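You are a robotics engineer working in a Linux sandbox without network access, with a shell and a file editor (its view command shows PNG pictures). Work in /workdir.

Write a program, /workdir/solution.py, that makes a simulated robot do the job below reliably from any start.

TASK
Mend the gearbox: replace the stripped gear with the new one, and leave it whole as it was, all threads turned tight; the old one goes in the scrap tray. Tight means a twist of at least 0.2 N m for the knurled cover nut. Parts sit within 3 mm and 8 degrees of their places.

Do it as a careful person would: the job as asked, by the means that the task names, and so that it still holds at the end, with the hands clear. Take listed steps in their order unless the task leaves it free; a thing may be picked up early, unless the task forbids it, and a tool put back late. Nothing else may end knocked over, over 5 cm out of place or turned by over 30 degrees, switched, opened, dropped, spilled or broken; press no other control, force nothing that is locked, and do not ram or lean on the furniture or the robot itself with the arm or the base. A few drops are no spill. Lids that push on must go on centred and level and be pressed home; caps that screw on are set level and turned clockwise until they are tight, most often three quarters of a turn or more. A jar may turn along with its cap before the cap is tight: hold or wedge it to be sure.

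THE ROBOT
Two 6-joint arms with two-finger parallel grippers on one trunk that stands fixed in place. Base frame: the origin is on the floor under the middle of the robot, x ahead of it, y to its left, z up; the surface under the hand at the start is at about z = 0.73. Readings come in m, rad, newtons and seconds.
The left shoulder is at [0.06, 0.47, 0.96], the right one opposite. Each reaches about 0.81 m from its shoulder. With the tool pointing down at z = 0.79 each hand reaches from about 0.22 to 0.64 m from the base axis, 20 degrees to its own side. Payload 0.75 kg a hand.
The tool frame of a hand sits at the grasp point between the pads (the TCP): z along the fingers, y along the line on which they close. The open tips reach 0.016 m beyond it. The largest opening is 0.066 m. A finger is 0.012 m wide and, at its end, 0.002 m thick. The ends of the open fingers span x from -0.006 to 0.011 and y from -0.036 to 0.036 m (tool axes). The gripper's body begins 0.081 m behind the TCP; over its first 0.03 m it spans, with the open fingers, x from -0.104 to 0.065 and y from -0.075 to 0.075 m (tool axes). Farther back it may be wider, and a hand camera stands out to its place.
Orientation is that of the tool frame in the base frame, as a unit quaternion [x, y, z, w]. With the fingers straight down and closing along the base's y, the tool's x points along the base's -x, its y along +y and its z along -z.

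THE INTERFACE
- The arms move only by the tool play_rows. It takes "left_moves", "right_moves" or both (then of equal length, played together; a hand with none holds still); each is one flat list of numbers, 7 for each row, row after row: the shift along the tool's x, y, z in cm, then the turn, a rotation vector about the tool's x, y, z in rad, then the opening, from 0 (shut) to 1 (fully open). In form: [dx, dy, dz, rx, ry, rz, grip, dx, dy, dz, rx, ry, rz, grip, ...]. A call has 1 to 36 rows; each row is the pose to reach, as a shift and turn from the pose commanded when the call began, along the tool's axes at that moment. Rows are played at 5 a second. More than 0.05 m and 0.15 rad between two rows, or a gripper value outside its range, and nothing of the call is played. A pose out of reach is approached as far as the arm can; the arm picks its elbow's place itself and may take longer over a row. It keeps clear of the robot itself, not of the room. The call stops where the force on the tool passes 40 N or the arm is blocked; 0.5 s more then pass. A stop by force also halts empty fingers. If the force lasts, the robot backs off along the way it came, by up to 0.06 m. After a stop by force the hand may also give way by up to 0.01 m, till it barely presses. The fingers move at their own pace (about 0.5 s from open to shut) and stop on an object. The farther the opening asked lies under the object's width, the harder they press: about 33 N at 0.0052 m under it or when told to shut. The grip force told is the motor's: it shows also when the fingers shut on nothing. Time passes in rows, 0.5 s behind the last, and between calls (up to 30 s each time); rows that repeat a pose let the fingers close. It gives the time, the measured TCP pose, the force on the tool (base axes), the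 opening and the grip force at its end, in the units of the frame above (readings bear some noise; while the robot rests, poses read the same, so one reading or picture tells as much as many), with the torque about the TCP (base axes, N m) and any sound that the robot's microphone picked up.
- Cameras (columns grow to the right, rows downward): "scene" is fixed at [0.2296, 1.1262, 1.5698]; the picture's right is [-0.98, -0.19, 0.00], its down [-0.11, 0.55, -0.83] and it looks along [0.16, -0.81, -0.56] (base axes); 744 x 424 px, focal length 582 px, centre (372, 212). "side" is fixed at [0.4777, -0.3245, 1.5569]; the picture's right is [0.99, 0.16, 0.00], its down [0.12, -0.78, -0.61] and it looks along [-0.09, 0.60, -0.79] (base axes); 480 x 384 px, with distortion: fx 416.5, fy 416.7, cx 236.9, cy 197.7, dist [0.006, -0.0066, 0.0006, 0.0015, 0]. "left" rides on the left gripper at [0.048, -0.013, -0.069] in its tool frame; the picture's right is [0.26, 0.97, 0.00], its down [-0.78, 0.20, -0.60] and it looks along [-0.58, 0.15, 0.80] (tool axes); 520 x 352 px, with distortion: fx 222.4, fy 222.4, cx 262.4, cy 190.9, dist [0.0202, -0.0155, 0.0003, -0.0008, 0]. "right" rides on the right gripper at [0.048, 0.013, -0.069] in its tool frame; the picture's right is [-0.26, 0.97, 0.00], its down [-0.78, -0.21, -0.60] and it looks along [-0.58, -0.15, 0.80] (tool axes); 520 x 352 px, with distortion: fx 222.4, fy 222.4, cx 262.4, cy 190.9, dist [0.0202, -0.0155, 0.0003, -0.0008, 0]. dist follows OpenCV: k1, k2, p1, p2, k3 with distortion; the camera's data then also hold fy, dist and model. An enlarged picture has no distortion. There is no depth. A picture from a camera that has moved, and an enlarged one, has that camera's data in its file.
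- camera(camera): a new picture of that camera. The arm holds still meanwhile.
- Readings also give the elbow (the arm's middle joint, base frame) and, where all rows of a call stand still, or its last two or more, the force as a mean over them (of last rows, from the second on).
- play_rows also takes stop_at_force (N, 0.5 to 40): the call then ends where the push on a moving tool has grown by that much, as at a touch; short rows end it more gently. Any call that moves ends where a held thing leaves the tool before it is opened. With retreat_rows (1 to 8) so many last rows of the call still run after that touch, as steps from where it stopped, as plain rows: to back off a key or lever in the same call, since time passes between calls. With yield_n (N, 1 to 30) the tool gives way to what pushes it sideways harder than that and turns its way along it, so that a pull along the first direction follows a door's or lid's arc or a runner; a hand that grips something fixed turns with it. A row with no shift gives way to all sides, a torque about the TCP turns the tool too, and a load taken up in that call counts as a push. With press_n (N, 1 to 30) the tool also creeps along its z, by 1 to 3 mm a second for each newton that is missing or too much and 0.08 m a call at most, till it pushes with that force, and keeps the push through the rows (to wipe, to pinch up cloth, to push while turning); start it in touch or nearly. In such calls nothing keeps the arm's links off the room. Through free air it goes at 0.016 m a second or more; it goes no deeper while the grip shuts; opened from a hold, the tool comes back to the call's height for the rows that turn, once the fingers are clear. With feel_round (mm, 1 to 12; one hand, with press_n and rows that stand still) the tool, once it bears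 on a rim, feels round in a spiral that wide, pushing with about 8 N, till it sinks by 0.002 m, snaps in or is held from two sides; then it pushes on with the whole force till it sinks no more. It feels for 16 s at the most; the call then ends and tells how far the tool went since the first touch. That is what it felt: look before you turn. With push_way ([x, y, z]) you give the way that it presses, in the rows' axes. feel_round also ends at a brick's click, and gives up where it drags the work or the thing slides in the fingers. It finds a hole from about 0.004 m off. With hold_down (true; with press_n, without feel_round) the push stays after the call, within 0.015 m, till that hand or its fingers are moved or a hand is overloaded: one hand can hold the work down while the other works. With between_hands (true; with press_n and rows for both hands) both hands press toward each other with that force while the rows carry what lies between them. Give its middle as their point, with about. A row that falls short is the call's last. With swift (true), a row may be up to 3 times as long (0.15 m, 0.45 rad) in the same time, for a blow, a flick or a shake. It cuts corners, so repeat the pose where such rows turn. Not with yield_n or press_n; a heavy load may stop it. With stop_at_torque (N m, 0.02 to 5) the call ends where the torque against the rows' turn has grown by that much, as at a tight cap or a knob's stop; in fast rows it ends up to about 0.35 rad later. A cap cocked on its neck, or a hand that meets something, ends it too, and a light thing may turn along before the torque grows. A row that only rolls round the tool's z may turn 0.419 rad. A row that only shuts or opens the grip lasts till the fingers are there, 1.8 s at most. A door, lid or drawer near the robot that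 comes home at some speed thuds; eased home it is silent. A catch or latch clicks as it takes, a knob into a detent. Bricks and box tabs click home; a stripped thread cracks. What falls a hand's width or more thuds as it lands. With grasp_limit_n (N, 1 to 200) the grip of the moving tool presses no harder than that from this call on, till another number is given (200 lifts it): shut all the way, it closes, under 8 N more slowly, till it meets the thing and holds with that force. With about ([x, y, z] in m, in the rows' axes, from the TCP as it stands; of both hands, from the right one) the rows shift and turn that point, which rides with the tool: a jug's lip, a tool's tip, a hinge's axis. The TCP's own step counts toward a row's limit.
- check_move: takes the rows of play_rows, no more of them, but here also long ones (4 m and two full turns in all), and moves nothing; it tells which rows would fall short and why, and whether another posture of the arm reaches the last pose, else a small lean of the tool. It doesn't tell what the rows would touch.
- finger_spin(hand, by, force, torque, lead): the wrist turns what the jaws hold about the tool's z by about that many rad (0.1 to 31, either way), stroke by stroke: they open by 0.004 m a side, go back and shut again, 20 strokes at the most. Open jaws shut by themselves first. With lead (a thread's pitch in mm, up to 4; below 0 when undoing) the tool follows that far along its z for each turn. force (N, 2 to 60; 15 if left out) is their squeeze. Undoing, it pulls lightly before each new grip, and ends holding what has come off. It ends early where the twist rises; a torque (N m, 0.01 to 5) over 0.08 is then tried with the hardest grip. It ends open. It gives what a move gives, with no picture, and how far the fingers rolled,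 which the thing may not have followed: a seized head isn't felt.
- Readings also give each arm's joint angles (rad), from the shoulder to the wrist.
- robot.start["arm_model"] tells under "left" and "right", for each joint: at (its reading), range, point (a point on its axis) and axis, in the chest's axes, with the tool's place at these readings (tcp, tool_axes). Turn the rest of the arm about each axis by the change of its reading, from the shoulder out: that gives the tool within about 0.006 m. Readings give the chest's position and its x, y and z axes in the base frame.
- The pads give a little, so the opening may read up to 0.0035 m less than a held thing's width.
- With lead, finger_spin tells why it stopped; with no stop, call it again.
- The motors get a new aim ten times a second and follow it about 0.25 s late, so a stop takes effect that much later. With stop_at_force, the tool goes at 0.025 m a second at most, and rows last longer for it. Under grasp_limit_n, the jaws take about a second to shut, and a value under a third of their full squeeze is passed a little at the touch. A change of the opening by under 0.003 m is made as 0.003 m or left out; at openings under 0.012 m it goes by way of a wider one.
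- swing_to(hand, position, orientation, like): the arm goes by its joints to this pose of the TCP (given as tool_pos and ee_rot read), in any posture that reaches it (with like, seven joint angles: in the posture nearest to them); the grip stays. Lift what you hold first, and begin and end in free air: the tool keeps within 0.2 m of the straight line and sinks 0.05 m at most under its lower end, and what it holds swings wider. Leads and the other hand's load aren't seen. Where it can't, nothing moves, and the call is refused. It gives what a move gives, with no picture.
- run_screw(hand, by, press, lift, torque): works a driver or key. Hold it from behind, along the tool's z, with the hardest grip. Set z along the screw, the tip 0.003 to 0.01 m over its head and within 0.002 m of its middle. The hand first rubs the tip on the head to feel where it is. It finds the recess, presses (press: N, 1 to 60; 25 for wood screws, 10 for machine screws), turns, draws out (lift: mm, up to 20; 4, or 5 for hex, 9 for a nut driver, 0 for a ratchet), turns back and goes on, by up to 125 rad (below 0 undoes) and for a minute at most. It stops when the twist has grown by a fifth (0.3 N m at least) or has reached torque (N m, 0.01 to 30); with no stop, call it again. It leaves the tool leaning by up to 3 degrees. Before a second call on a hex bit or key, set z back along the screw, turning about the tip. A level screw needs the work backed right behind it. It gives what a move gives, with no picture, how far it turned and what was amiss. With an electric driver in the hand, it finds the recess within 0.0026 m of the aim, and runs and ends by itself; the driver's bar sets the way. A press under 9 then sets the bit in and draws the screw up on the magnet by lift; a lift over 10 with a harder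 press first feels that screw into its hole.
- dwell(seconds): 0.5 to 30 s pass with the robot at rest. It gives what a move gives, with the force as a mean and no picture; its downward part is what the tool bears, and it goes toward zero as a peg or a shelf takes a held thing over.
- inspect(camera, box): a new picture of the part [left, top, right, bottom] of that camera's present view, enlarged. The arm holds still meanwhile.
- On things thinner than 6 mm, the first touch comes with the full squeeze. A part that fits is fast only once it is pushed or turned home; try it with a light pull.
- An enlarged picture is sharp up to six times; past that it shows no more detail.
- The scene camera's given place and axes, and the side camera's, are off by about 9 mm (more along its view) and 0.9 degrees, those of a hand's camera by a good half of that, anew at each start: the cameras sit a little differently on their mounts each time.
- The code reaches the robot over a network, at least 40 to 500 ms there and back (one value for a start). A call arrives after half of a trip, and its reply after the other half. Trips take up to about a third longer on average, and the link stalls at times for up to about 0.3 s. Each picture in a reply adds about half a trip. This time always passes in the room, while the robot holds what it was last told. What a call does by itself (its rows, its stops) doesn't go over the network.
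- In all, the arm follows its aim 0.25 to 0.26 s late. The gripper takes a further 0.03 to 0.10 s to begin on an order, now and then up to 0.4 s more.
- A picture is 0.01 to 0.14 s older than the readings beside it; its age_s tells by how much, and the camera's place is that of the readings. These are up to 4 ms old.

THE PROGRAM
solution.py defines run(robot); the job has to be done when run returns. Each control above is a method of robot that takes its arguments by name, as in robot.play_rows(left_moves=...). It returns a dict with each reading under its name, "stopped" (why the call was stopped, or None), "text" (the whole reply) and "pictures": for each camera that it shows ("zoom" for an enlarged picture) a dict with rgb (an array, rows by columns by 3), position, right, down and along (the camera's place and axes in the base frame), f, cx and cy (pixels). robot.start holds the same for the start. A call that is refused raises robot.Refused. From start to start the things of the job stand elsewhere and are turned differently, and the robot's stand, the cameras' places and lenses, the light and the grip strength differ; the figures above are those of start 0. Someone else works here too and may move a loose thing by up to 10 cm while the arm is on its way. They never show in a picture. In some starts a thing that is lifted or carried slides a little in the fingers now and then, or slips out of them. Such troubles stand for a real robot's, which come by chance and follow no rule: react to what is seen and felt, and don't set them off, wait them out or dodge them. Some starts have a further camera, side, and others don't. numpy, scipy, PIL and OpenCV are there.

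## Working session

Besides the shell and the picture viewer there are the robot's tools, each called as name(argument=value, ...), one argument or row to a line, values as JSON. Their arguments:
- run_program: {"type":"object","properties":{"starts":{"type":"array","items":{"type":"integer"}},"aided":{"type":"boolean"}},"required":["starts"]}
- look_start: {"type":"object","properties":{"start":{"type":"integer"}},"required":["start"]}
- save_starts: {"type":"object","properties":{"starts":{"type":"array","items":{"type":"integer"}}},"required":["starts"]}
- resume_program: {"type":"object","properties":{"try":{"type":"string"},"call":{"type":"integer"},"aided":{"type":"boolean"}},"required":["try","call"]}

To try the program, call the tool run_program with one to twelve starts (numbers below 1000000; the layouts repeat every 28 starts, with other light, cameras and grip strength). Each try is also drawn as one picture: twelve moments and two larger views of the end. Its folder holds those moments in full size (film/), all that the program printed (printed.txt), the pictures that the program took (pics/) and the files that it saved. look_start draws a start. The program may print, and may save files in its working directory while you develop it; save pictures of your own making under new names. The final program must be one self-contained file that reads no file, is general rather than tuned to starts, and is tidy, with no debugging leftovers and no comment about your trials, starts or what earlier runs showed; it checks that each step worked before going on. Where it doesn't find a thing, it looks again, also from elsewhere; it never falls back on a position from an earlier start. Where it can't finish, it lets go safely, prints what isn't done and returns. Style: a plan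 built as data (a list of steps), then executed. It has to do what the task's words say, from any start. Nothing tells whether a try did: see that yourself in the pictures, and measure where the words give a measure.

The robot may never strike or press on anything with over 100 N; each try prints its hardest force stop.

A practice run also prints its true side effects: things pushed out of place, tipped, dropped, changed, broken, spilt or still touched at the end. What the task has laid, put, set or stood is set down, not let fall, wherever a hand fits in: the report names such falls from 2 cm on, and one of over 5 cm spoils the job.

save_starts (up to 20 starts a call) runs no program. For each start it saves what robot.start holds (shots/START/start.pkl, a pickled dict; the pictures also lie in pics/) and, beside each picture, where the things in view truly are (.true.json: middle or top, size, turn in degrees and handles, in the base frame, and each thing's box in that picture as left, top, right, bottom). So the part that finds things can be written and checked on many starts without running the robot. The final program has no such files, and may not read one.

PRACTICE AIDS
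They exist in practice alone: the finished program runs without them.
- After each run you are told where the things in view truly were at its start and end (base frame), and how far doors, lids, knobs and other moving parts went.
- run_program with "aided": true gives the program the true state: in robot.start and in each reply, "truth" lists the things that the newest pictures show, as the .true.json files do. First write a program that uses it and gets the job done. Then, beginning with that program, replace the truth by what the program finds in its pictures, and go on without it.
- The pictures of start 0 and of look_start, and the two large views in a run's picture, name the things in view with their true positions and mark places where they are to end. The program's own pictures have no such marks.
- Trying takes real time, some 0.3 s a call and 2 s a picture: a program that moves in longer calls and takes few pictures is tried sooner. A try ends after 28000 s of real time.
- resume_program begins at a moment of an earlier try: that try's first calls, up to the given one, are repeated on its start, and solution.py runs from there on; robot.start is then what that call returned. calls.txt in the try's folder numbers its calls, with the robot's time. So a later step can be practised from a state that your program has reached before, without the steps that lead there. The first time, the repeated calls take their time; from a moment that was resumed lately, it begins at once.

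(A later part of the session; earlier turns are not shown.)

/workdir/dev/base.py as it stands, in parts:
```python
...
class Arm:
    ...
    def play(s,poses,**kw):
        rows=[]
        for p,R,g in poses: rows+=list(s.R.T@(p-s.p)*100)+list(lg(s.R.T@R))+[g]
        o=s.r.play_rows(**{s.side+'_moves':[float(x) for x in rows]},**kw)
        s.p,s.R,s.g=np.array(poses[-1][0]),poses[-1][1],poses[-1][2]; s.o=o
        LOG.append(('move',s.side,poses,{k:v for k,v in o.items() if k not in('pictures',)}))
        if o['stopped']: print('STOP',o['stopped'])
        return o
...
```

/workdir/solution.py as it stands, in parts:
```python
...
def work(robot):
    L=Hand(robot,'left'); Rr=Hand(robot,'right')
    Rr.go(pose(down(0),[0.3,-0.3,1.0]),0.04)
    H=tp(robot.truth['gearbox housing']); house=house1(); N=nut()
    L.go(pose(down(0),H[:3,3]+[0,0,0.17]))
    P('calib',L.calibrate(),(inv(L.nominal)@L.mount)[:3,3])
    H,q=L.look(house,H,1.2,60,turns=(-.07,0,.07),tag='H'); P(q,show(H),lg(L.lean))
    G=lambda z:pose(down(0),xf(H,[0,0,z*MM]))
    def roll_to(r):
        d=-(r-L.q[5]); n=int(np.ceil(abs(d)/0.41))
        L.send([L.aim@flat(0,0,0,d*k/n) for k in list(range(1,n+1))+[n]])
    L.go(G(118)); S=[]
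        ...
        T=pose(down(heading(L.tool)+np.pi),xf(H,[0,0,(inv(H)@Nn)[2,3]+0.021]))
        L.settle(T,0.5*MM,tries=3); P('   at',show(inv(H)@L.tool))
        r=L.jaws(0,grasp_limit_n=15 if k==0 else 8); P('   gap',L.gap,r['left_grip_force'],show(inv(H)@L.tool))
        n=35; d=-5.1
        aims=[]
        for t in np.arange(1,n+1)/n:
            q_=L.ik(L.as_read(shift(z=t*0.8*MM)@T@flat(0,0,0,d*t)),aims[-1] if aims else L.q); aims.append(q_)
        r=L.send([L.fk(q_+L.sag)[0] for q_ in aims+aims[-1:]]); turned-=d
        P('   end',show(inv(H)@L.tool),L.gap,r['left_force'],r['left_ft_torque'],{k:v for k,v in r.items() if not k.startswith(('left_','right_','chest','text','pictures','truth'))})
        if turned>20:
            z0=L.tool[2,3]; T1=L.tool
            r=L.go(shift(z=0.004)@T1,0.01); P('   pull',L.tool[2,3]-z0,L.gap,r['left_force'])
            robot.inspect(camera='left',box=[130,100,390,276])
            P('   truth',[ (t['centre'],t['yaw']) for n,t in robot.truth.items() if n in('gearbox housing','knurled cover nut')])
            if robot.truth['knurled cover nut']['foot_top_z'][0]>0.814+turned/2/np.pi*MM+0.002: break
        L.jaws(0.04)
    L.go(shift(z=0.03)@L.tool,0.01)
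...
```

View /workdir/v/a.png

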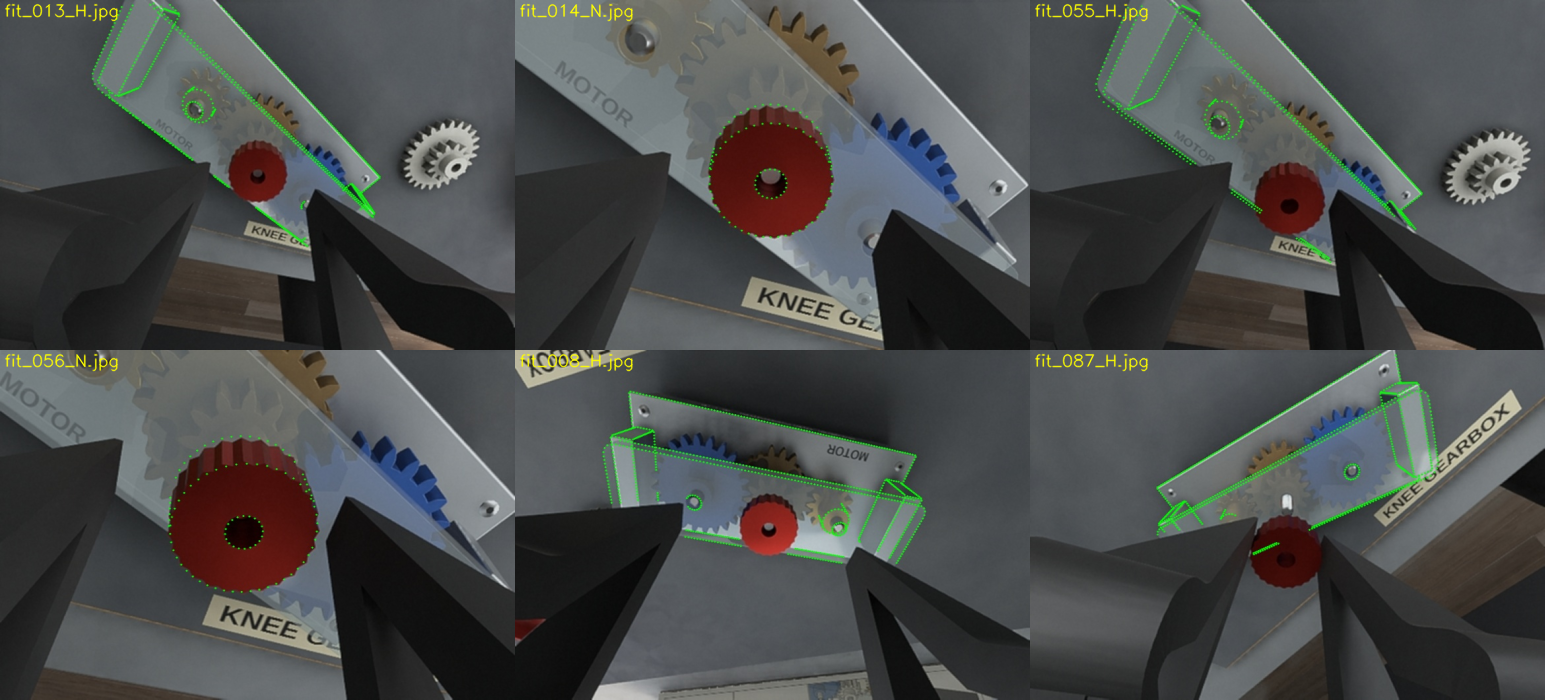

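```bash
cd /workdir; mkdir -p src; cat > src/a_geometry.py <<'E'
from functools import lru_cache

import cv2
import numpy as np
from scipy.optimize import least_squares
from scipy.spatial.transform import Rotation

MM = 1e-3
DEG = np.pi / 180
UP = np.array([0.0, 0.0, 1.0])


class Trouble(Exception):
    """A step did not work."""


# ---------------------------------------------------------------- poses (4 x 4 matrices)

def turn(vector):
    return cv2.Rodrigues(np.array(vector, float))[0]


def turn_vector(R):
    return Rotation.from_matrix(R).as_rotvec()


def pose(R=None, p=(0, 0, 0)):
    T = np.eye(4)
    T[:3, 3] = p
    if R is not None:
        T[:3, :3] = R
    return T


def flat(x=0.0, y=0.0, z=0.0, yaw=0.0):
    return pose(turn([0, 0, yaw]), (x, y, z))


def inv(T):
    return pose(T[:3, :3].T, -T[:3, :3].T @ T[:3, 3])


def apply(T, points):
    return np.asarray(points) @ T[:3, :3].T + T[:3, 3]


def down(yaw):
    """Fingers straight down; the hand's camera looks along yaw."""
    return turn([0, 0, yaw]) @ np.diag([-1.0, 1.0, -1.0])


def heading(T):
    return np.arctan2(T[1, 0], T[0, 0])


def tilt(T):
    return np.arccos(np.clip(T[2, 2], -1, 1))


def levelled(T):
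    return flat(*T[:3, 3], heading(T))


def wrap(angle, period=2 * np.pi):
    return (angle + period / 2) % period - period / 2


def apart(A, B):
    """Distance and angle between two poses."""
    return np.linalg.norm(A[:3, 3] - B[:3, 3]), np.linalg.norm(turn_vector(A[:3, :3].T @ B[:3, :3]))


def aside(A, B):
    return np.linalg.norm(A[:2, 3] - B[:2, 3])


E
cat > src/b_shape.py <<'E'
# ---------------------------------------------------------------- edge models (built in mm, kept in m)

def circle(radius, centre=(0, 0)):
    angles = np.linspace(0, 2 * np.pi, int(np.clip(radius * 6, 16, 48)), endpoint=False)
    return radius * np.c_[np.cos(angles), np.sin(angles)] + centre


def rectangle(a, b, centre=(0, 0), corner=0):
    outline = []
    for k, (i, j) in enumerate(((1, 1), (-1, 1), (-1, -1), (1, -1))):
        angles = (k + np.linspace(0, 1, 5 if corner else 1)) * np.pi / 2
        outline.append(corner * np.c_[np.cos(angles), np.sin(angles)] + (i * (a - corner), j * (b - corner)))
    return np.vstack(outline) + centre


def toothed(count, flank, phase=0.0):
    """A gear's outline; flank lists (radius, half width) from a tooth's root to its tip."""
    radii, widths = np.array(flank, float).T
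    angles = np.r_[-widths / radii, (widths / radii)[::-1]]
    angles = (angles + phase + np.arange(count)[:, None] * 2 * np.pi / count).ravel()
    return np.tile(np.r_[radii, radii[::-1]], count)[:, None] * np.c_[np.cos(angles), np.sin(angles)]


class Shape:
    """Sample points on a thing's edges, and upright solids that can hide them."""

    def __init__(self, period=2 * np.pi):
        self.period = period
        self.edges = np.zeros((0, 10))
        self.posts = np.zeros((0, 4))
        self.solids = []

    @property
    def points(self):
        return self.edges[:, :3]

    @property
    def middle(self):
        return (self.points.min(0) + self.points.max(0)) / 2

    def line(self, a, b, facing=(0, 0, 0), step=1.5, weight=1.0):
        a, b = np.array(a, float), np.array(b, float)
        length = np.linalg.norm(b - a)
        count = max(1, round(length / step))
        points = a + (np.arange(count)[:, None] + 0.5) / count * (b - a)
        rest = [*(b - a) / length, *facing, weight * min(1, length / count)]
        self.edges = np.vstack([self.edges, np.c_[points * MM, np.tile(rest, (count, 1))]])

    def rim(self, outline, z, one_sided=False, **options):
        for a, b in zip(outline, np.roll(outline, -1, 0)):
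            dx, dy = (b - a) / np.linalg.norm(b - a)
            self.line([*a, z], [*b, z], (dy, -dx, 0) if one_sided else (0, 0, 0), **options)

    def solid(self, outline, foot, top):
        low = outline.min(0) - 1
        mask = np.zeros(np.ceil((outline.max(0) + 1 - low) * 5).astype(int)[::-1], np.uint8)
        cv2.fillPoly(mask, [np.round((outline - low) * 80).astype(np.int32)], 1, shift=4)
        self.solids.append((cv2.erode(mask, np.ones((5, 5), np.uint8)) > 0, low * MM, foot * MM, top * MM))

    def prism(self, outline, foot, top, **options):
        self.rim(outline, top, **options)
        self.rim(outline, foot, one_sided=True, **options)
        self.solid(outline, foot, top)

    def post(self, radius, foot, top, centre=(0, 0)):
        """The two sides of an upright cylinder, wherever it is seen from."""
        heights = np.arange(foot + 0.7, top - 0.5, 1.2)
        self.posts = np.vstack([self.posts, [np.array([*centre, z, radius]) * MM for z in heights]])

    def samples(self, eye):
        centres, radii = self.posts[:, :3], self.posts[:, 3:]
        towards = eye[:2] - centres[:, :2]
        bearing = np.arctan2(towards[:, 1], towards[:, 0])
        spread = np.arccos(np.minimum(radii[:, 0] / np.linalg.norm(towards, axis=1), 1))
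        sides = [centres + radii * np.c_[np.cos(a), np.sin(a), 0 * a] for a in (bearing - spread, bearing + spread)]
        sides = np.c_[np.vstack(sides), np.tile([0, 0, 1, 0, 0, 0, 1], (2 * len(radii), 1))]
        return np.vstack([self.edges, sides])

    def hides(self, points, eye):
        hidden, rays = np.zeros(len(points), bool), eye - points
        rise = np.where(np.abs(rays[:, 2]) < 1e-6, 1e-6, rays[:, 2])
        for mask, low, foot, top in self.solids:
            a, b = (foot + 2e-4 - points[:, 2]) / rise, (top - 2e-4 - points[:, 2]) / rise
            enter, leave = np.maximum(np.minimum(a, b), 0.002), np.minimum(np.maximum(a, b), 1)
            k = np.nonzero((leave > enter) & ~hidden)[0]
            along = enter[k, None] + (leave - enter)[k, None] * np.linspace(0, 1, 9)
            cells = np.round((points[k, None, :2] + along[..., None] * rays[k, None, :2] - low) * 5000).astype(int)
            cells = np.clip(cells, 0, np.array(mask.shape[::-1]) - 1)
            hidden[k] = mask[cells[..., 1], cells[..., 0]].any(1)
        return hidden


E
cat > src/d_view.py <<'E'
# ---------------------------------------------------------------- fitting edge models to a picture

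def camera_pose(picture):
    axes = np.c_[picture['right'], picture['down'], picture['along']]
    return pose(Rotation.from_matrix(axes).as_matrix(), picture['position'])


class View:
    """A picture without distortion, taken from the pose eye."""

    def __init__(self, picture, eye):
        self.rgb, self.eye, self.f = picture['rgb'], eye, picture['f']
        self.centre = np.array([picture['cx'], picture['cy']]) - 0.5
        self.size = np.array(self.rgb.shape[1::-1])
        self.blocked = np.zeros(self.rgb.shape[:2], np.uint8)
        self.image = cv2.GaussianBlur(np.sqrt(self.rgb.astype(np.float32) + 12) * 20, (0, 0), 0.8)
        smooth = cv2.GaussianBlur(self.image, (0, 0), 0.8)
        gx, gy = cv2.Sobel(smooth, cv2.CV_32F, 1, 0) / 8, cv2.Sobel(smooth, cv2.CV_32F, 0, 1) / 8
        a, b = (gx * gx - gy * gy).mean(2), (2 * gx * gy).mean(2)
        slope, way = np.sqrt(np.hypot(a, b)), np.arctan2(b, a) / 2
        grid = np.dstack(np.meshgrid(*map(np.arange, self.size)))
        beside = [self.sample(slope, grid + k * np.dstack([np.cos(way), np.sin(way)])) for k in (-1, 1)]
        self.noise = max(0.25, float(np.median(slope)))
        ridge = (slope >= np.maximum(*beside)) * np.clip((slope / self.noise - 1.5) / 4, 0, 1)
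        self.ridges = np.dstack([ridge * np.cos(2 * way), ridge * np.sin(2 * way)]).astype(np.float32)

    @staticmethod
    def sample(image, pixels):
        return cv2.remap(image, pixels.astype(np.float32), None, cv2.INTER_LINEAR, borderMode=cv2.BORDER_REPLICATE)

    def project(self, points):
        local = apply(inv(self.eye), points)
        return self.centre + self.f * local[..., :2] / np.maximum(local[..., 2:], 1e-3)

    def on_plane(self, pixel, z):
        ray = self.eye[:3, :3] @ np.r_[pixel - self.centre, self.f]
        return self.eye[:3, 3] + ray * (z - self.eye[2, 3]) / ray[2]

    def block(self, points, margin=7):
        """Leave out the part of the picture that lies within the outline of these points."""
        outline = cv2.convexHull(np.clip(self.project(points), -3e3, 3e3).astype(np.int32))
        cv2.fillConvexPoly(self.blocked, outline, 1)
        cv2.polylines(self.blocked, [outline], True, 1, margin)

    def shown(self, shape, T):
        """The edge samples in sight: points, pixels, normals in the picture, pixels per metre, weights."""
        eye = apply(inv(T), self.eye[:3, 3])
        edges = shape.samples(eye)
        rays = eye - edges[:, :3]
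        rays /= np.linalg.norm(rays, axis=1)[:, None]
        local = apply(inv(self.eye) @ T, edges[:, :3])
        pixels = self.project(apply(T, edges[:, :3]))
        good = (local[:, 2] > 0.02) & (pixels > 3).all(1) & (pixels < self.size - 4).all(1)
        good &= ~edges[:, 6:9].any(1) | ((edges[:, 6:9] * rays).sum(1) > 0.08)
        good &= np.abs((edges[:, 3:6] * rays).sum(1)) < 0.985
        k = np.nonzero(good)[0]
        k = k[self.blocked[pixels[k, 1].astype(int), pixels[k, 0].astype(int)] == 0]
        k = k[~shape.hides(edges[k, :3], eye)]
        local, ways = local[k], edges[k, 3:6] @ (self.eye[:3, :3].T @ T[:3, :3]).T
        tangents = ways[:, :2] * local[:, 2:] - local[:, :2] * ways[:, 2:]
        normals = tangents[:, ::-1] * (-1, 1) / (np.linalg.norm(tangents, axis=1)[:, None] + 1e-12)
        gains = np.c_[normals, -(normals * local[:, :2]).sum(1) / local[:, 2]] * self.f / local[:, 2:]
        return apply(T, edges[k, :3]), pixels[k], normals, gains @ self.eye[:3, :3].T, edges[k, 9]

    def seek(self, pixels, normals, reach):
        """How far along its normal each sample's edge lies in the picture, and how clear it is."""
        steps = np.arange(-reach - 1.5, reach + 1.6, 0.5)
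        tangents = normals[:, ::-1] * (1, -1)
        lanes = [self.sample(self.image, (pixels + k * tangents)[:, None] + steps[:, None] * normals[:, None])
                 for k in (-1, 0, 1)]
        profile = sum(lanes) / 3
        across = np.sqrt(((profile[:, 2:] - profile[:, :-2]) ** 2).mean(2))
        along = np.sqrt(((lanes[2] - lanes[0])[:, 2:-2] ** 2).mean(2)) / 2
        a, b, c = across[:, :-2], across[:, 1:-1], across[:, 2:]
        peak = (b >= a) & (b > c) & (along < 0.7 * b)
        offsets = np.where(peak, steps[2:-2] + 0.25 * (a - c) / np.minimum(a - 2 * b + c, -1e-6), 0)
        clarity = peak * np.clip((b / self.noise - 1.5) / 5, 0, 1)
        merit = clarity * np.sqrt(b / (b.max(1, keepdims=True) + 1e-6)) * np.exp(-0.5 * (offsets / (0.6 * reach)) ** 2)
        best = np.arange(len(pixels)), merit.argmax(1)
        return offsets[best], clarity[best]

    def refine(self, shape, T, doubt, reaches=(7, 5, 4, 3, 2, 2)):
        """The pose near T that fits best, and the share of its edges that the picture bears out.

        doubt is how far T may be off: sideways, in height, in tilt and in yaw.
        """
        prior, stiffness = T, np.diag(np.array(doubt, float)[[0, 0, 1, 2, 2, 3]] ** -2)
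        for reach in reaches:
            points, pixels, normals, gains, weights = self.shown(shape, T)
            if weights.sum() < 20:
                return T, 0.0
            offsets, clarity = self.seek(pixels, normals, reach)
            middle = apply(T, shape.middle)
            J = np.c_[gains, np.cross(points - middle, gains)]
            back = np.r_[apply(prior, shape.middle) - middle, turn_vector(prior[:3, :3] @ T[:3, :3].T)]
            x = np.zeros(6)
            for k in range(6):
                w = 0.3 * weights * clarity / (1 + ((offsets - J @ x) / max(0.5, reach / (2 + k))) ** 2)
                x = np.linalg.solve(J.T @ (w[:, None] * J) + stiffness, J.T @ (w * offsets) + stiffness @ back)
            R = turn(x[3:])
            T = pose(R, middle - R @ middle + x[:3]) @ T
        return T, float(np.average(clarity * np.exp(-0.5 * (offsets - J @ x) ** 2), weights=weights))

    def locate(self, shape, guesses, reach, doubt, keep=4):
        """Slide each guess over the picture by up to reach (m) and refine those that match best."""
        middle = apply(guesses[0], shape.middle)
        reach = int(np.clip(reach * self.f / np.linalg.norm(middle - self.eye[:3, 3]), 2, 150))
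        ridges = cv2.copyMakeBorder(cv2.GaussianBlur(self.ridges, (0, 0), 2.0), *[reach] * 4, cv2.BORDER_CONSTANT)
        matches = []
        for T in guesses:
            points, pixels, normals, _, weights = self.shown(shape, T)
            if weights.sum() < 20:
                continue
            cells = np.round(pixels).astype(int)
            low, high = cells.min(0), cells.max(0) + 1
            stencil = np.zeros((*(high - low)[::-1], 2), np.float32)
            doubled = np.c_[normals[:, 0] ** 2 - normals[:, 1] ** 2, 2 * normals.prod(1)]
            np.add.at(stencil, tuple((cells - low).T[::-1]), doubled * weights[:, None] / weights.sum())
            scores = cv2.matchTemplate(ridges[low[1]:high[1] + 2 * reach, low[0]:high[0] + 2 * reach],
                                       stencil, cv2.TM_CCORR)
            _, score, _, at = cv2.minMaxLoc(scores)
            middle = points.mean(0)
            moved = self.on_plane(self.project(middle) + at - reach, middle[2])
            matches.append((score, flat(*moved - middle) @ T))
        matches.sort(key=lambda match: -match[0])
        fits = [self.refine(shape, T, doubt) for T in [guesses[0]] + [T for _, T in matches[:keep]]]
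        return max(fits, key=lambda fit: fit[1])


E
cat > src/c_parts.py <<'E'
# ---------------------------------------------------------------- the parts (mm, from each one's foot)

BOARD_Z = 0.742
SHAFT_X = 36.1
WHEEL_FLANK = [(21.62, 1.57), (23, 1.6), (24.3, 1.24), (25.82, 0.44)]
PINION_FLANK = [(9.6, 1.55), (11, 1.56), (12.3, 1.21), (13.74, 0.42)]
FINGER_HULLS = [
    [(8.1, 0, 16.5), (-1.7, 0, 16.1), (8.1, 1.6, 16.5), (-1.7, 1.6, 16.1),
     (19, 6, -40), (19, 27, -40), (-25, 6.5, -50), (-25, 30, -50)],
    [(19, 5.5, -40), (19, 30, -40), (25, 7, -46), (25, 33, -46), (29, 7, -52), (29, 35, -52),
     (29, 7.5, -59), (29, 37, -59), (22, 8, -62), (22, 37, -62), (-20, 7, -52), (-20, 33, -52)]]


def finger_shape(gap):
    shape = Shape()
    for side in (-1, 1):
        for a, b, weight in (((8.1, 0.06, 16.45), (-1.7, -0.06, 16.1), 2),
                             ((8.1, 0.06, 16.45), (8.1, 1.63, 16.45), 2),
                             ((-1.7, -0.06, 16.1), (-17.8, 4.43, -28.63), 2),
                             ((8.1, 1.63, 16.45), (15.9, 18.9, -22.31), 2),
                             ((8.1, 0.06, 16.45), (14.3, 3.55, -15.85), 0.6),
                             ((1.9, 1.85, -1.4), (-8.4, 4.73, -30.3), 1),
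                             ((1.9, 1.85, -1.4), (6.03, 4.16, -23.08), 1)):
            ends = (np.array([a, b]) + (0, gap / MM / 2, 0)) * (1, side, 1)
            shape.line(*ends, step=0.7, weight=weight)
    return shape


def hub(shape, foot, top, centre=(0, 0)):
    shape.rim(circle(7.05, centre), top)
    shape.post(7.05, foot, top, centre)
    shape.solid(circle(7.05, centre), foot, top)


@lru_cache(None)
def housing_shape(mounted):
    """The housing, with those parts on it that are named in mounted."""
    shape = Shape()
    shape.rim(rectangle(76, 35), 36)
    for side in (-1, 1):
        wall = rectangle(4.4, 20, (side * 69.6, 0))
        shape.prism(wall, 36, 64)
        for corner in wall:
            shape.line([*corner, 37], [*corner, 63])
    hub(shape, 46, 63, (-SHAFT_X, 0))
    shape.solid(circle(13.7, (-SHAFT_X, 0)), 37, 45)
    if 'middle' in mounted:
        shape.solid(circle(25), 37, 45)
    if 'output' in mounted:
        shape.solid(circle(25, (SHAFT_X, 0)), 46, 54)
    if 'cover' in mounted:
        shape.rim(rectangle(74.1, 19, corner=5), 72)
        shape.rim(rectangle(74.1, 19, corner=5), 64, one_sided=True)
        for side in (-1, 1):
            shape.rim(circle(3.6, (side * SHAFT_X, 0)), 72)
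    else:
        for x, top in ((-SHAFT_X, 70.4), (0, 82), (SHAFT_X, 70.4)):
            shape.post(3, 64, top - 1, (x, 0))
            shape.solid(circle(3, (x, 0)), 36, top - 1)
    if 'nut' in mounted:
        shape.solid(circle(13), 75, 92)
    return shape


@lru_cache(None)
def nut_shape():
    shape = Shape(15 * DEG)
    shape.prism(circle(12.7), 3, 15)
    shape.rim(circle(3.3), 15)
    shape.post(12.9, 3, 15)
    return shape


@lru_cache(None)
def cover_shape():
    shape = Shape(np.pi)
    shape.rim(rectangle(74.1, 19, corner=5), 8)
    shape.rim(rectangle(74.1, 19, corner=5), 0, one_sided=True)
    for x in (-SHAFT_X, 0, SHAFT_X):
        shape.rim(circle(3.6, (x, 0)), 8)
    return shape


@lru_cache(None)
def middle_gear_shape():
    shape = Shape(30 * DEG)
    shape.prism(toothed(24, WHEEL_FLANK), 0, 8)
    shape.prism(toothed(12, PINION_FLANK, 7.5 * DEG), 8, 18)
    hub(shape, 18, 26)
    shape.rim(circle(3.15), 26)
    return shape


@lru_cache(None)
def output_gear_shape():
    shape = Shape(15 * DEG)
    shape.prism(toothed(24, WHEEL_FLANK), 9, 17)
    hub(shape, 17, 26)
    shape.rim(circle(3.15), 26)
    return shape


E
cat > src/e_arm.py <<'E'
# ---------------------------------------------------------------- the arms

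JOINTS = [0, 1, 3, 4, 5, 6]
OPEN = 0.066
ROLL_LIMIT = 2.9


class Arm:
    """Moves one arm by its readings, allowing for the sag and the friction of its joints."""

    def __init__(self, robot, side):
        self.robot, self.side = robot, side
        model, chest = robot.start['arm_model'][side], np.array(robot.start['chest position'])
        self.zero, self.limits = np.array(model['at'])[JOINTS], np.array(model['range'])[JOINTS]
        self.pivots = np.array(model['point'])[JOINTS] + chest
        self.axes = np.array(model['axis'])[JOINTS]
        self.axes /= np.linalg.norm(self.axes, axis=1)[:, None]
        self.rest = pose(Rotation.from_matrix(np.array(model['tool_axes']).T).as_matrix(), model['tcp'] + chest)
        self.sag = np.array([0, -9, 3, 0, 0, 0]) * 1e-3
        self.play = np.array([1.5, 12, 6, 3, 3, 3]) * 1e-3
        self.variance = np.tile(np.diag([5e-3, 2e-3]) ** 2, (6, 1, 1))
        self.opening = 1.0
        self.note(robot.start)
        self.aim = self.forward(self.q + self.sag)[0]

    def forward(self, q):
        """The tool's pose at these joint angles, and its Jacobian."""
        T, axes, pivots = np.eye(4), [], []
        for axis, pivot, angle in zip(self.axes, self.pivots, q - self.zero):
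            axes.append(T[:3, :3] @ axis)
            pivots.append(apply(T, pivot))
            R = turn(axis * angle)
            T = T @ pose(R, pivot - R @ pivot)
        T = T @ self.rest
        return T, np.c_[np.cross(axes, T[:3, 3] - pivots), axes].T

    def solve(self, goal, q):
        """The joint angles nearest to q that reach goal, or None."""
        q = np.array(q)
        for _ in range(40):
            T, J = self.forward(q)
            miss = np.r_[goal[:3, 3] - T[:3, 3], turn_vector(goal[:3, :3] @ T[:3, :3].T)]
            if np.abs(miss).max() < 1e-6:
                return q
            step = np.linalg.solve(J.T @ J + 1e-7 * np.eye(6), J.T @ miss)
            q += step * min(1, 0.4 / np.abs(step).max())
        return None

    def posture(self, goal):
        """Joint angles for goal with the elbow up and clear of the joints' limits, or None."""
        x, y = goal[:2, 3] - self.pivots[0, :2]
        waist = -np.arctan2(y, x)
        q = self.solve(goal, [waist, 0.3, 1.9, 0, 0.95, wrap(waist + heading(goal) + np.pi)])
        if q is None:
            return None
        q[5] = wrap(q[5])
        inside = (q > self.limits[:, 0] + 0.08).all() and (q < self.limits[:, 1] - 0.08).all()
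        return q if inside and q[2] < 2.75 and q[4] > 0.3 else None

    def note(self, reply):
        q = np.array(reply[self.side + '_joint angles'])[JOINTS]
        T, J = self.forward(q)
        self.q = q + np.linalg.pinv(J[:3]) @ (reply[self.side + '_tool_pos'] - T[:3, 3])
        self.read = self.forward(self.q)[0]
        self.gap = reply[self.side + '_grip_width']

    def send(self, aims, **options):
        """Play these poses as rows; the reply tells whether they were stopped."""
        for first in range(0, len(aims), 36):
            rows = []
            for T in aims[first:first + 36]:
                step = inv(self.aim) @ T
                rows += [*100 * step[:3, 3], *turn_vector(step[:3, :3]), self.opening]
            reply = self.robot.play_rows(**{self.side + '_moves': [float(x) for x in rows]}, **options)
            self.aim = T
            self.note(reply)
            if reply['stopped'] or any('out of reach' in key for key in reply):
                self.lose_aim()
                break
        return reply

    def lose_aim(self):
        self.aim = self.forward(self.q + self.sag)[0]
        self.variance[:, 0, 0] += 8e-3 ** 2

    def learn(self, lag, way, travel):
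        """Update each joint's sag and play from how far it stayed behind its aim."""
        travel = min(travel, 0.2)
        for j in range(6):
            self.variance[j] += np.diag([1e-3 + 0.03 * travel, 3e-4 + 0.005 * travel]) ** 2
            if way[j]:
                h = np.array([1, way[j]])
                gain = self.variance[j] @ h / (h @ self.variance[j] @ h + 1e-3 ** 2)
                miss = lag[j] - self.sag[j] - way[j] * self.play[j]
                self.sag[j] += gain[0] * miss
                self.play[j] = max(0, self.play[j] + gain[1] * miss)
                self.variance[j] -= np.outer(gain, h @ self.variance[j])

    def follow(self, path, free=True, **options):
        """Go through these joint angles; free tells that nothing is touched on the way."""
        start, stuck, way, aims = self.q, self.q, np.zeros(6), []
        for q in path:
            moves = np.abs(q - stuck) > 3e-4
            way, stuck = np.where(moves, np.sign(q - stuck), way), np.where(moves, q, stuck)
            if not aims:
                aims.append(start + self.sag + 0.8 * way * self.play)
            aims.append(q + self.sag + way * self.play)
        last = aims[-1]
        reply = self.send([self.forward(q)[0] for q in aims + [last, last, path[-1] + self.sag]], **options)
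        if free and not reply['stopped']:
            self.learn(last - self.q, way, np.abs(self.q - start).max())
        return reply

    def glide(self, goal, step, **options):
        """Go to goal in a straight line, by step (m) a row at most."""
        end = self.posture(goal)
        if end is None:
            raise Trouble(f'the {self.side} hand cannot reach {np.round(goal[:3, 3], 3)}')
        swing = max(apart(self.read, goal)[1], np.abs(end - self.q).max())
        count = int(np.ceil(max(2, 1.5 * apart(self.read, goal)[0] / step, 1.5 * swing / 0.11)))
        path = []
        for t in np.arange(1, count + 1) / count:
            t = t * t * (3 - 2 * t)
            q = self.q + t * (end - self.q)
            on_line = self.solve(pose(self.forward(q)[0][:3, :3], (1 - t) * self.read[:3, 3] + t * goal[:3, 3]), q)
            path.append(q if on_line is None else on_line)
        return self.follow(path, **options)

    def roll_to(self, angle):
        """Turn the last joint alone."""
        count = int(np.ceil(abs(angle - self.q[5]) / 0.41))
        turns = np.linspace(0, self.q[5] - angle, count + 1)
        self.send([self.aim @ flat(yaw=a) for a in [*turns[1:], turns[-1]]])

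    def jaws(self, gap, force=200):
        self.opening = min(1.0, gap / OPEN)
        self.send([self.aim], grasp_limit_n=force)


class Hand(Arm):
    """An arm with its camera, which shows how far the fingers truly are from where they are read."""

    def __init__(self, robot, side):
        super().__init__(robot, side)
        self.lens = robot.start['pictures'][side]
        self.mount = inv(self.read) @ camera_pose(self.lens)
        self.lean = np.eye(3)
        self.flange = np.eye(4)
        self.levelled_at = None
        self.load = None

    @property
    def tool(self):
        return pose(self.lean @ self.read[:3, :3], self.read[:3, 3]) @ self.flange

    def as_read(self, T):
        T = T @ inv(self.flange)
        return pose(self.lean.T @ T[:3, :3], T[:3, 3])

    def go(self, T, step=0.04, **options):
        return self.glide(self.as_read(T), step, **options)

    def settle(self, T, within=0.5 * MM, height=1.2 * MM, tries=5):
        for _ in range(tries):
            if aside(T, self.tool) < within and abs(T[2, 3] - self.tool[2, 3]) < height and apart(T, self.tool)[1] < 0.012:
                return
            self.go(T, 0.01)

    def picture(self, points, eye):
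        """The part of the camera's view that holds these points, enlarged."""
        local = apply(inv(eye), points)
        size = np.array(self.lens['rgb'].shape[1::-1])
        pixels = (self.lens['cx'], self.lens['cy']) + self.lens['f'] * local[:, :2] / np.maximum(local[:, 2:], 0.01)
        low, high = np.clip(pixels.min(0), 0, size), np.clip(pixels.max(0), 0, size)
        half = size / 2 * np.clip(((high - low) / size).max(), 0.2, 1)
        middle = np.clip((low + high) / 2, half, size - half)
        box = [int(round(x)) for x in (*middle - half, *middle + half)]
        return View(self.robot.inspect(camera=self.side, box=box)['pictures']['zoom'], eye)

    def calibrate(self):
        """Find the camera's true place on the gripper from the fingers in its picture."""
        shape = finger_shape(self.gap)
        view = self.picture(apply(flat(), [(0, y, 0.012) for y in (-0.048, 0.048)]), self.mount)
        towards = self.mount[:3, 3] / np.linalg.norm(self.mount[:3, 3])
        guesses = [flat(*towards * d * MM) for d in sorted(np.arange(-14, 15, 3.5), key=abs)]
        T, quality = view.locate(shape, guesses, 0.014, (0.01, 0.01, 0.01, 0.01))
        DBG('fingers', self, view, shape, T, quality)
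        if quality < 0.45:
            raise Trouble(f'the {self.side} camera does not show its fingers clearly')
        self.mount = inv(T) @ self.mount

    def view(self, points, margin, held=False):
        """A view of these points, less what the fingers and their load hide."""
        around = [np.array(points) + (x, y, 0) for x in (-margin, margin) for y in (-margin, margin)]
        view = self.picture(np.vstack(around), self.tool @ self.mount)
        for side in (-1, 1):
            for hull in FINGER_HULLS:
                view.block(apply(self.tool, (np.array(hull) * MM + (0, self.gap / 2, 0)) * (1, side, 1)))
        if self.load and not held:
            view.block(apply(self.tool @ self.load.grip, self.load.shape.points))
        return view

    def look(self, shape, guess, reach, turns=(0,), rise=1.5 * MM, tag=''):
        """Find a level thing within reach (m) of guess; what tilt it shows is the arm's own."""
        drift = np.dot(apart(self.read, self.levelled_at), (1, 0.04)) if self.levelled_at is not None else 1
        view = self.view(apply(guess, shape.points), reach + 3 * MM)
        doubt = (reach, rise, min(0.06, 0.003 + 0.08 * drift), 0.1)
        T, quality = view.locate(shape, [guess @ flat(yaw=a) for a in turns], reach, doubt)
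        DBG(tag, self, view, shape, T, quality)
        if quality < 0.35:
            return guess, quality
        seen = inv(self.tool) @ T
        self.lean = turn(np.cross(T[:3, 2], UP)) @ self.lean
        self.levelled_at = self.read
        return levelled(self.tool @ seen), quality

    def true_up(self, sightings):
        """Fit how the fingers sit on the roll axis to views of one level thing at several rolls."""
        def errors(x):
            return pose(turn([*x[:2], 0]), [*x[2:4], 0]), turn([*x[4:], 0])

        def spread(x):
            flange, lean = errors(x)
            seen = np.array([pose(lean @ read[:3, :3], read[:3, 3]) @ flange @ T for read, T in sightings])
            tops = seen[:, :3, 3] + 0.08 * seen[:, :3, 2]
            return np.r_[(tops - tops.mean(0)).ravel() / 3e-4, seen[:, :2, 2].ravel() / 3e-3, x[:2] / 0.03, x[2:4] / 4e-3]

        self.flange, self.lean = errors(least_squares(spread, np.zeros(6)).x)


E
cat > src/y_dbg.py <<'E'
import pickle, time, os
np.set_printoptions(precision=4,suppress=True,linewidth=200)
LOG=[]; TXT=[]; SPY=[]
def P(*a):
    TXT.append(f'[{len(LOG)+OFFSET[0]}] '+' '.join(str(x) for x in a))
OFFSET=[0]
def draw(view,shape,T,sc=1.5):
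    im=cv2.resize(view.rgb[:,:,::-1],None,fx=sc,fy=sc,interpolation=cv2.INTER_CUBIC)
    if shape is not None:
        for u in (view.shown(shape,T)[1]+.5)*sc-.5:
            cv2.circle(im,tuple(np.round(u*16).astype(int)),13,(0,255,0),-1,cv2.LINE_AA,4)
    return im
def DBG(tag,hand,view,shape,T,q):
    n=len(LOG)+OFFSET[0]
    os.makedirs('fits',exist_ok=True)
    cv2.imwrite(f'fit_{n:03d}_{tag}.jpg',draw(view,shape,T))
    LOG[-1][3].setdefault('fits',[]).append(dict(tag=tag,q=q,T=T,eye=view.eye,tool=hand.tool,gap=hand.gap,side=hand.side,read=hand.read,blocked=cv2.imencode('.png',view.blocked)[1]))
    P('  fit',tag,f'q={q:.2f}',show(T))
class Spy:
    def __init__(s,robot): s.r=robot; s.start=robot.start; s.Refused=robot.Refused; s.truth={t['name']:t for t in robot.start.get('truth') or []}
    def __getattr__(s,name):
        if name.startswith('__'): raise AttributeError(name)
        def call(**kw):
            o=getattr(s.r,name)(**kw)
            for t in o.get('truth') or []: s.truth[t['name']]=t
            LOG.append((name,kw,o,{})); s.last=o
            extra={k:v for k,v in o.items() if not k.startswith(('left_','right_','chest','text','pictures','truth','left joints allow','right joints allow')) and k!='t' and v is not None}
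            if extra: P('!!',extra)
            return o
        return call
def finish(robot):
    out=[]
    for name,kw,o,x in LOG:
        o=dict(o)
        if o.get('pictures'):
            o['pictures']={k:{**p,'rgb':cv2.imencode('.png',p['rgb'])[1]} for k,p in o['pictures'].items()}
        out.append((name,kw,o,x))
    pickle.dump(dict(start=robot.start,log=out,offset=OFFSET[0]),open('log.pkl','wb'))
    open('log.txt','w').write('\n'.join(TXT)+'\n')
class Pk(pickle.Pickler):
    def persistent_id(s,o):
        if isinstance(o,Spy): return 'robot'
        if isinstance(o,type) and o.__name__ in ('Hand','Shape','Part','Job','Thing'): return 'class:'+o.__name__
class Upk(pickle.Unpickler):
    def persistent_load(s,i): return SPY[0] if i=='robot' else globals()[i[6:]]
def snap(name,state):
    n=len(LOG)+OFFSET[0]
    with open(f'snap_{name}.pkl','wb') as f: Pk(f).dump((n,state))
    P('SNAP',name,n)
def unsnap(path):
    n,state=Upk(open(path,'rb')).load(); OFFSET[0]=n
    return state
def run(robot):
    spy=Spy(robot); SPY.append(spy)
    try: work(spy)
    except Exception:
        import traceback; P(traceback.format_exc()); print(traceback.format_exc()[-600:])
    finally: finish(robot)
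def tp(t): return flat(t['centre'][0],t['centre'][1],t['foot_top_z'][0],np.radians(t['yaw']))
def show(T): return f'{np.round(T[:3,3]*1e3,1)} yaw {np.degrees(heading(T)):.1f} tilt {np.degrees(min(tilt(T),np.pi-tilt(T))):.1f}'
def TR(*names):
    for n,t in SPY[0].truth.items():
        if any(k in n for k in names): P('   truth',n,t.get('centre'),t['yaw'],t.get('tilt'),t.get('foot_top_z'))
E
cat > src/x1.py <<'E'
class Part:
    def __init__(s,shape,T): s.shape=shape; s.pose=T; s.grip=None
def phases(shape,step=3*DEG):
    n=int(round(shape.period/step)); return wrap(np.arange(n)*shape.period/n,shape.period)
def over(T,z,yaw,x=0):
    return pose(down(yaw),apply(T,[0,0,z*MM]))@flat(x=-x*MM)
def gallery(L,T,shape,z,tag,yaws=(0,1.5,-1.5,2.8)):
    for y in yaws:
        L.go(over(T,z,y,-8)); L.look(shape,T,4*MM,phases(shape) if shape.period<1 else (0,),tag=tag)
def pick(L,part,z,yaw,gap,force,lift,tag,x=2.5):
    L.jaws(gap*MM)
    L.go(over(part.pose,z+lift,yaw,x))
    L.go(over(part.pose,z+12,yaw,x),0.02)
    part.pose,q=L.look(part.shape,part.pose,3*MM,phases(part.shape) if part.shape.period<1 else (0,),rise=0.5*MM,tag=tag)
    G=over(part.pose,z,yaw,x)
    L.go(G,0.01); L.settle(G,0.7*MM); P('at',show(inv(G)@L.tool))
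    L.jaws(0,force); P('gap',L.gap,show(inv(G)@L.tool))
    part.grip=inv(L.tool)@part.pose; L.load=part
    for h in (lift/3,lift*2/3,lift):
        r=L.go(flat(z=h*MM)@G,0.006,free=False); P('lift',h,show(inv(G)@L.tool),L.gap,r['left_force'])
    inhand(L,tag)
def inhand(L,tag):
    part=L.load; T=L.tool@part.grip
    view=L.view(apply(T,part.shape.points),4*MM,held=True)
    T2,q=view.locate(part.shape,[T@flat(yaw=a) for a in (phases(part.shape) if part.shape.period<1 else (0,))],3*MM,(2*MM,2*MM,0.05,0.1))
    DBG(tag+'held',L,view,part.shape,T2,q); P('moved',show(inv(T)@T2))
    if q>0.35: part.grip=inv(L.tool)@T2
    P('grip',show(part.grip),turn_vector(down(0)@part.grip[:3,:3]@turn([0,0,-heading(pose(down(0))@part.grip)]))/DEG)
def put(L,xy,floor,gap):
    part=L.load; T=flat(*xy,floor,heading(L.tool@part.grip)); G=T@inv(part.grip)
    L.go(pose(G[:3,:3],[*G[:2,3],L.tool[2,3]]))
    L.go(flat(z=6*MM)@G,0.02); r=L.go(flat(z=-2*MM)@G,0.003,free=False); P('put',show(inv(T)@L.tool@part.grip),r['left_force'])
    part.pose=levelled(L.tool@part.grip); part.pose[2,3]=floor
    L.jaws(gap*MM); L.load=None
    L.go(flat(z=0.03)@L.tool,0.01); L.jaws(OPEN)
def work(robot):
    L=Hand(robot,'left'); Rr=Hand(robot,'right')
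    Rr.go(pose(down(0),[0.28,-0.42,1.05]))
    H=tp(robot.truth['gearbox housing']); house=housing_shape(('middle','output','cover','nut'))
    L.go(over(H,170,0)); L.calibrate()
    H,q=L.look(house,H,0.02,(0,-.07,.07),rise=5*MM,tag='H')
    L.go(over(H,125,0)); S=[]
    for r in (2,0,-2):
        L.roll_to(r); H,q=L.look(house,H,4*MM,tag='H'); S.append((L.read,inv(L.tool)@H))
    L.true_up(S); H=levelled(L.tool@S[-1][1]); P(show(L.flange))
    L.jaws(0.036); turned=0
    for k in range(8):
        L.roll_to(-2.6); yaw=heading(L.tool)+np.pi
        T=over(H,92+turned/2/np.pi,yaw)
        L.settle(T,0.8*MM,tries=3); L.jaws(0,15 if k==0 else 8)
        path=[L.q]
        for t in np.arange(1,37)/36: path.append(L.solve(L.as_read(flat(z=t*0.8*MM)@T@flat(yaw=-5.1*t)),path[-1]))
        L.send([L.forward(q+L.sag)[0] for q in path[1:]]); turned+=5.1
        if k<7: L.jaws(0.036)
    nut=Part(nut_shape(),H@flat(z=0.0785)); nut.grip=inv(L.tool)@nut.pose; L.load=nut
    L.go(flat(z=0.03)@L.tool,0.01); L.roll_to(0.6); inhand(L,'nut')
    floor=H[2,3]
    put(L,(0.34,0.39),floor,36); L.go(over(nut.pose,60,0)); gallery(L,nut.pose,nut.shape,45,'nut')
    L.go(over(nut.pose,140,0))
    snap('cover',(L,Rr,H,nut))
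    house=housing_shape(('middle','output','cover'))
    gallery(L,H,house,125,'Hc',(0,-0.5))
    H,q=L.look(house,H,3*MM,tag='H')
    cover=Part(cover_shape(),H@flat(z=0.064)); yaw=wrap(heading(H),np.pi)
    pick(L,cover,17,yaw,50,12,36,'cover')
    L.go(pose(down(np.pi/2),L.tool[:3,3]+[0,0,0.01]))
    put(L,(0.52,0.32),floor,50); gallery(L,cover.pose,cover.shape,80,'cover')
    L.go(over(cover.pose,140,0))
    snap('output',(L,Rr,H,nut,cover))
    house=housing_shape(('middle','output')); yaw=wrap(heading(H)+np.pi/2,np.pi)
    gallery(L,H,house,125,'Ho'); L.go(over(H,125,yaw))
    H,q=L.look(house,H,3*MM,tag='H')
    out=Part(output_gear_shape(),H@flat(SHAFT_X*MM,0,0.037))
    pick(L,out,35,yaw,24,12,54,'output')
    put(L,(0.43,0.41),floor,24); gallery(L,out.pose,out.shape,60,'output')
    L.go(over(out.pose,140,0))
    snap('old',(L,Rr,H,nut,cover,out))
    house=housing_shape(('middle',))
    gallery(L,H,house,125,'Hm'); L.go(over(H,125,yaw))
    H,q=L.look(house,H,3*MM,tag='H')
    old=Part(middle_gear_shape(),H@flat(0,0,0.037))
    pick(L,old,35.5,yaw,24,12,54,'old')
    put(L,(0.50,0.14),floor,24); gallery(L,old.pose,old.shape,60,'old',(0,1.5))
    L.go(over(old.pose,140,0))
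    house=housing_shape(())
    gallery(L,H,house,125,'Hb'); L.go(over(H,125,yaw))
    H,q=L.look(house,H,3*MM,tag='H')
    snap('bare',(L,Rr,H,nut,cover,out,old))
    TR('')
E
cat > mk.sh <<'E'
#!/bin/bash
cd /workdir/src; cat a_geometry.py b_shape.py c_parts.py d_view.py e_arm.py "$@" > ../solution.py; python3 -m py_compile ../solution.py
E
./mk.sh y_dbg.py x1.py; cat > t1.py <<'E'
import pickle,time,sys
exec(open('/workdir/solution.py').read())
import os; os.chdir('/tmp')
class R:
    start=pickle.load(open('/workdir/shots/0/start.pkl','rb'))
L=Hand(R,'left'); Rr=Hand(R,'right')
for h,p in ((L,[0.387,0.246,0.85]),(Rr,[0.28,-0.42,1.05]),(L,[0.52,0.32,0.76]),(L,[0.34,0.39,0.76]),(L,[0.5,0.14,0.78])):
    for y in (0,1.5,-1.5,2.8): print(h.posture(pose(down(y),p)))
d=pickle.load(open('/workdir/runs/010_start0/log.pkl','rb'))
n,kw,o,x=d['log'][8]; p=o['pictures']['zoom']; p['rgb']=cv2.imdecode(p['rgb'],1)
t=time.time(); v=View(p,x['tool']@x['mount']); print(time.time()-t)
house=housing_shape(('middle','output','cover','nut')); print(time.time()-t)
T,q=v.locate(house,[flat(0.387,0.246,0.742,-117*DEG+a) for a in (0,-.05,.05)],0.01,(.01,.003,.02,.1)); print(show(T),q,time.time()-t)
n,kw,o,x=d['log'][2]; p=o['pictures']['zoom']; p['rgb']=cv2.imdecode(p['rgb'],1)
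class RR:
    def inspect(s,**kw): print(kw); LOG.append((0,0,0,{})); return o
L.robot=RR(); m=L.mount; L.calibrate(); print((inv(m)@L.mount)[:3,3],TXT)
E
python3 t1.py
```

```text
[0.6006 0.3273 1.867  0.0005 0.948  0.5996]
[0.6004 0.3271 1.8674 0.0008 0.9467 2.0992]
[ 0.6009  0.3271  1.8673 -0.0008  0.9477 -0.8993]
[ 0.6006  0.3268  1.8678 -0.0003  0.9462 -2.8831]
[ 0.2235 -0.4416  2.0355  0.0002  1.5484  0.2226]
[ 0.2241 -0.4416  2.0356 -0.0008  1.5478 -1.2768]
[ 0.2234 -0.442   2.0359  0.0008  1.5475  1.7225]
[ 0.2241 -0.442   2.0359 -0.0005  1.547  -2.5767]
[0.3152 0.7368 1.4876 0.0003 0.918  0.3144]
[0.315  0.7366 1.4879 0.0009 0.9168 1.8137]
[ 0.3154  0.7365  1.4881 -0.001   0.9172 -1.1847]
None
[0.2784 0.3239 2.3348 0.0005 0.4837 0.2773]
[0.278  0.3238 2.3351 0.0017 0.4826 1.7758]
[ 0.2786  0.3237  2.3352 -0.0016  0.483  -1.2206]
None
[0.6435 0.9121 1.0585 0.0005 1.1716 0.6426]
[0.6433 0.9117 1.0593 0.0007 1.1701 2.1424]
[ 0.6437  0.9118  1.0591 -0.0007  1.1712 -0.8567]
[ 0.6435  0.9114  1.06   -0.0003  1.1695 -2.8403]
0.04571795463562012
0.05338406562805176
[386.5 243.1 741. ] yaw -119.4 tilt 0.1 0.7223416975968361 0.2055039405822754
{'camera': 'left', 'box': [148, 95, 365, 242]}
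[ 0.0005  0.0018 -0.002 ] ['[1]   fit fingers q=0.94 [-0.1 -0.4  2.5] yaw 0.1 tilt 0.2']
```

```bash
cd /workdir; sed -i 's/yaws=(0,1.5,-1.5,2.8)/yaws=(2.2,0.7,-0.7,-2.2)/' src/x1.py; sed -i "/os.makedirs('fits'/d" src/y_dbg.py; ./mk.sh y_dbg.py x1.py
```

```text
(no output)
```

run_program(
  starts=[0],
  aided=true,
)

```text
start 0: the program ran to its end; ended at 566 s after 189 calls; force stops 0; side effects: none; picture: runs/011_start0/film.png
truly, at the start (base frame, m): gearbox housing middle [0.387, 0.246, 0.783], turned -117.0 degrees; gear cover middle [0.387, 0.246, 0.81], turned -117.0 degrees; motor pinion middle [0.403, 0.278, 0.792], turned -117.0 degrees; new gear middle [0.4, 0.11, 0.755], turned -79.0 degrees; output gear middle [0.371, 0.214, 0.792], turned -117.0 degrees; knurled cover nut middle [0.387, 0.246, 0.821], turned -117.0 degrees; stripped gear middle [0.387, 0.246, 0.792], turned -117.0 degrees; scrap top [0.433, -0.005, 0.746], turned 132.0 degrees; scrap tray middle [0.433, -0.005, 0.753], turned 132.0 degrees; grey project board middle [0.439, 0.17, 0.736], turned -93.0 degrees; servo horn pack middle [0.47, 0.62, 0.738], turned -12.0 degrees
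truly, at the end (base frame, m): gearbox housing middle [0.387, 0.246, 0.783], turned -117.0 degrees; gear cover middle [0.521, 0.32, 0.746], turned -88.0 degrees; motor pinion middle [0.403, 0.278, 0.792], turned -115.0 degrees; new gear middle [0.4, 0.11, 0.755], turned -79.0 degrees; output gear middle [0.429, 0.411, 0.755], turned -112.0 degrees; knurled cover nut middle [0.338, 0.391, 0.749], turned -71.0 degrees; stripped gear middle [0.501, 0.143, 0.755], turned -119.0 degrees; scrap top [0.433, -0.005, 0.746], turned 132.0 degrees; grey project board middle [0.44, 0.17, 0.736], turned -93.0 degrees; scrap tray middle [0.433, -0.005, 0.753], turned 132.0 degrees; gearbox leaflet middle [0.749, 0.215, 0.863], turned -95.0 degrees; servo horn pack middle [0.47, 0.62, 0.738], turned -12.0 degrees
truly, parts that move: brown mailer right inner wall turns from 90 (shut) to 0 (open) degrees: 0 at the start, 0 to 0 on the way, 0 at the end; brown mailer right wall top turns from 90 (shut) to 0 (open) degrees: 0 at the start, 0 to 0 on the way, 0 at the end; brown mailer right outer wall turns from 90 (shut) to 0 (open) degrees: -0 at the start, -0 to -0 on the way, -0 at the end; brown mailer right front ear turns from 90 (shut) to 0 (open) degrees: -0 at the start, -0 to -0 on the way, -0 at the end; brown mailer right back ear turns from 90 (shut) to 0 (open) degrees: 0 at the start, 0 to 0 on the way, 0 at the end
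Traceback (most recent call last):
  File "solution.py", line 683, in run
    try: work(spy)
         ~~~~^^^^^
  File "solution.py", line 780, in work
    TR('')
    ~~^^^^
  File "solution.py", line 691, in TR
    if any(k in n for k in names): P('   truth',n,t.get('centre'),t['yaw'],t.get('tilt'),t.get('foot_top_z'))
                                                                  ~^^^^^^^
KeyError: 'yaw'
```

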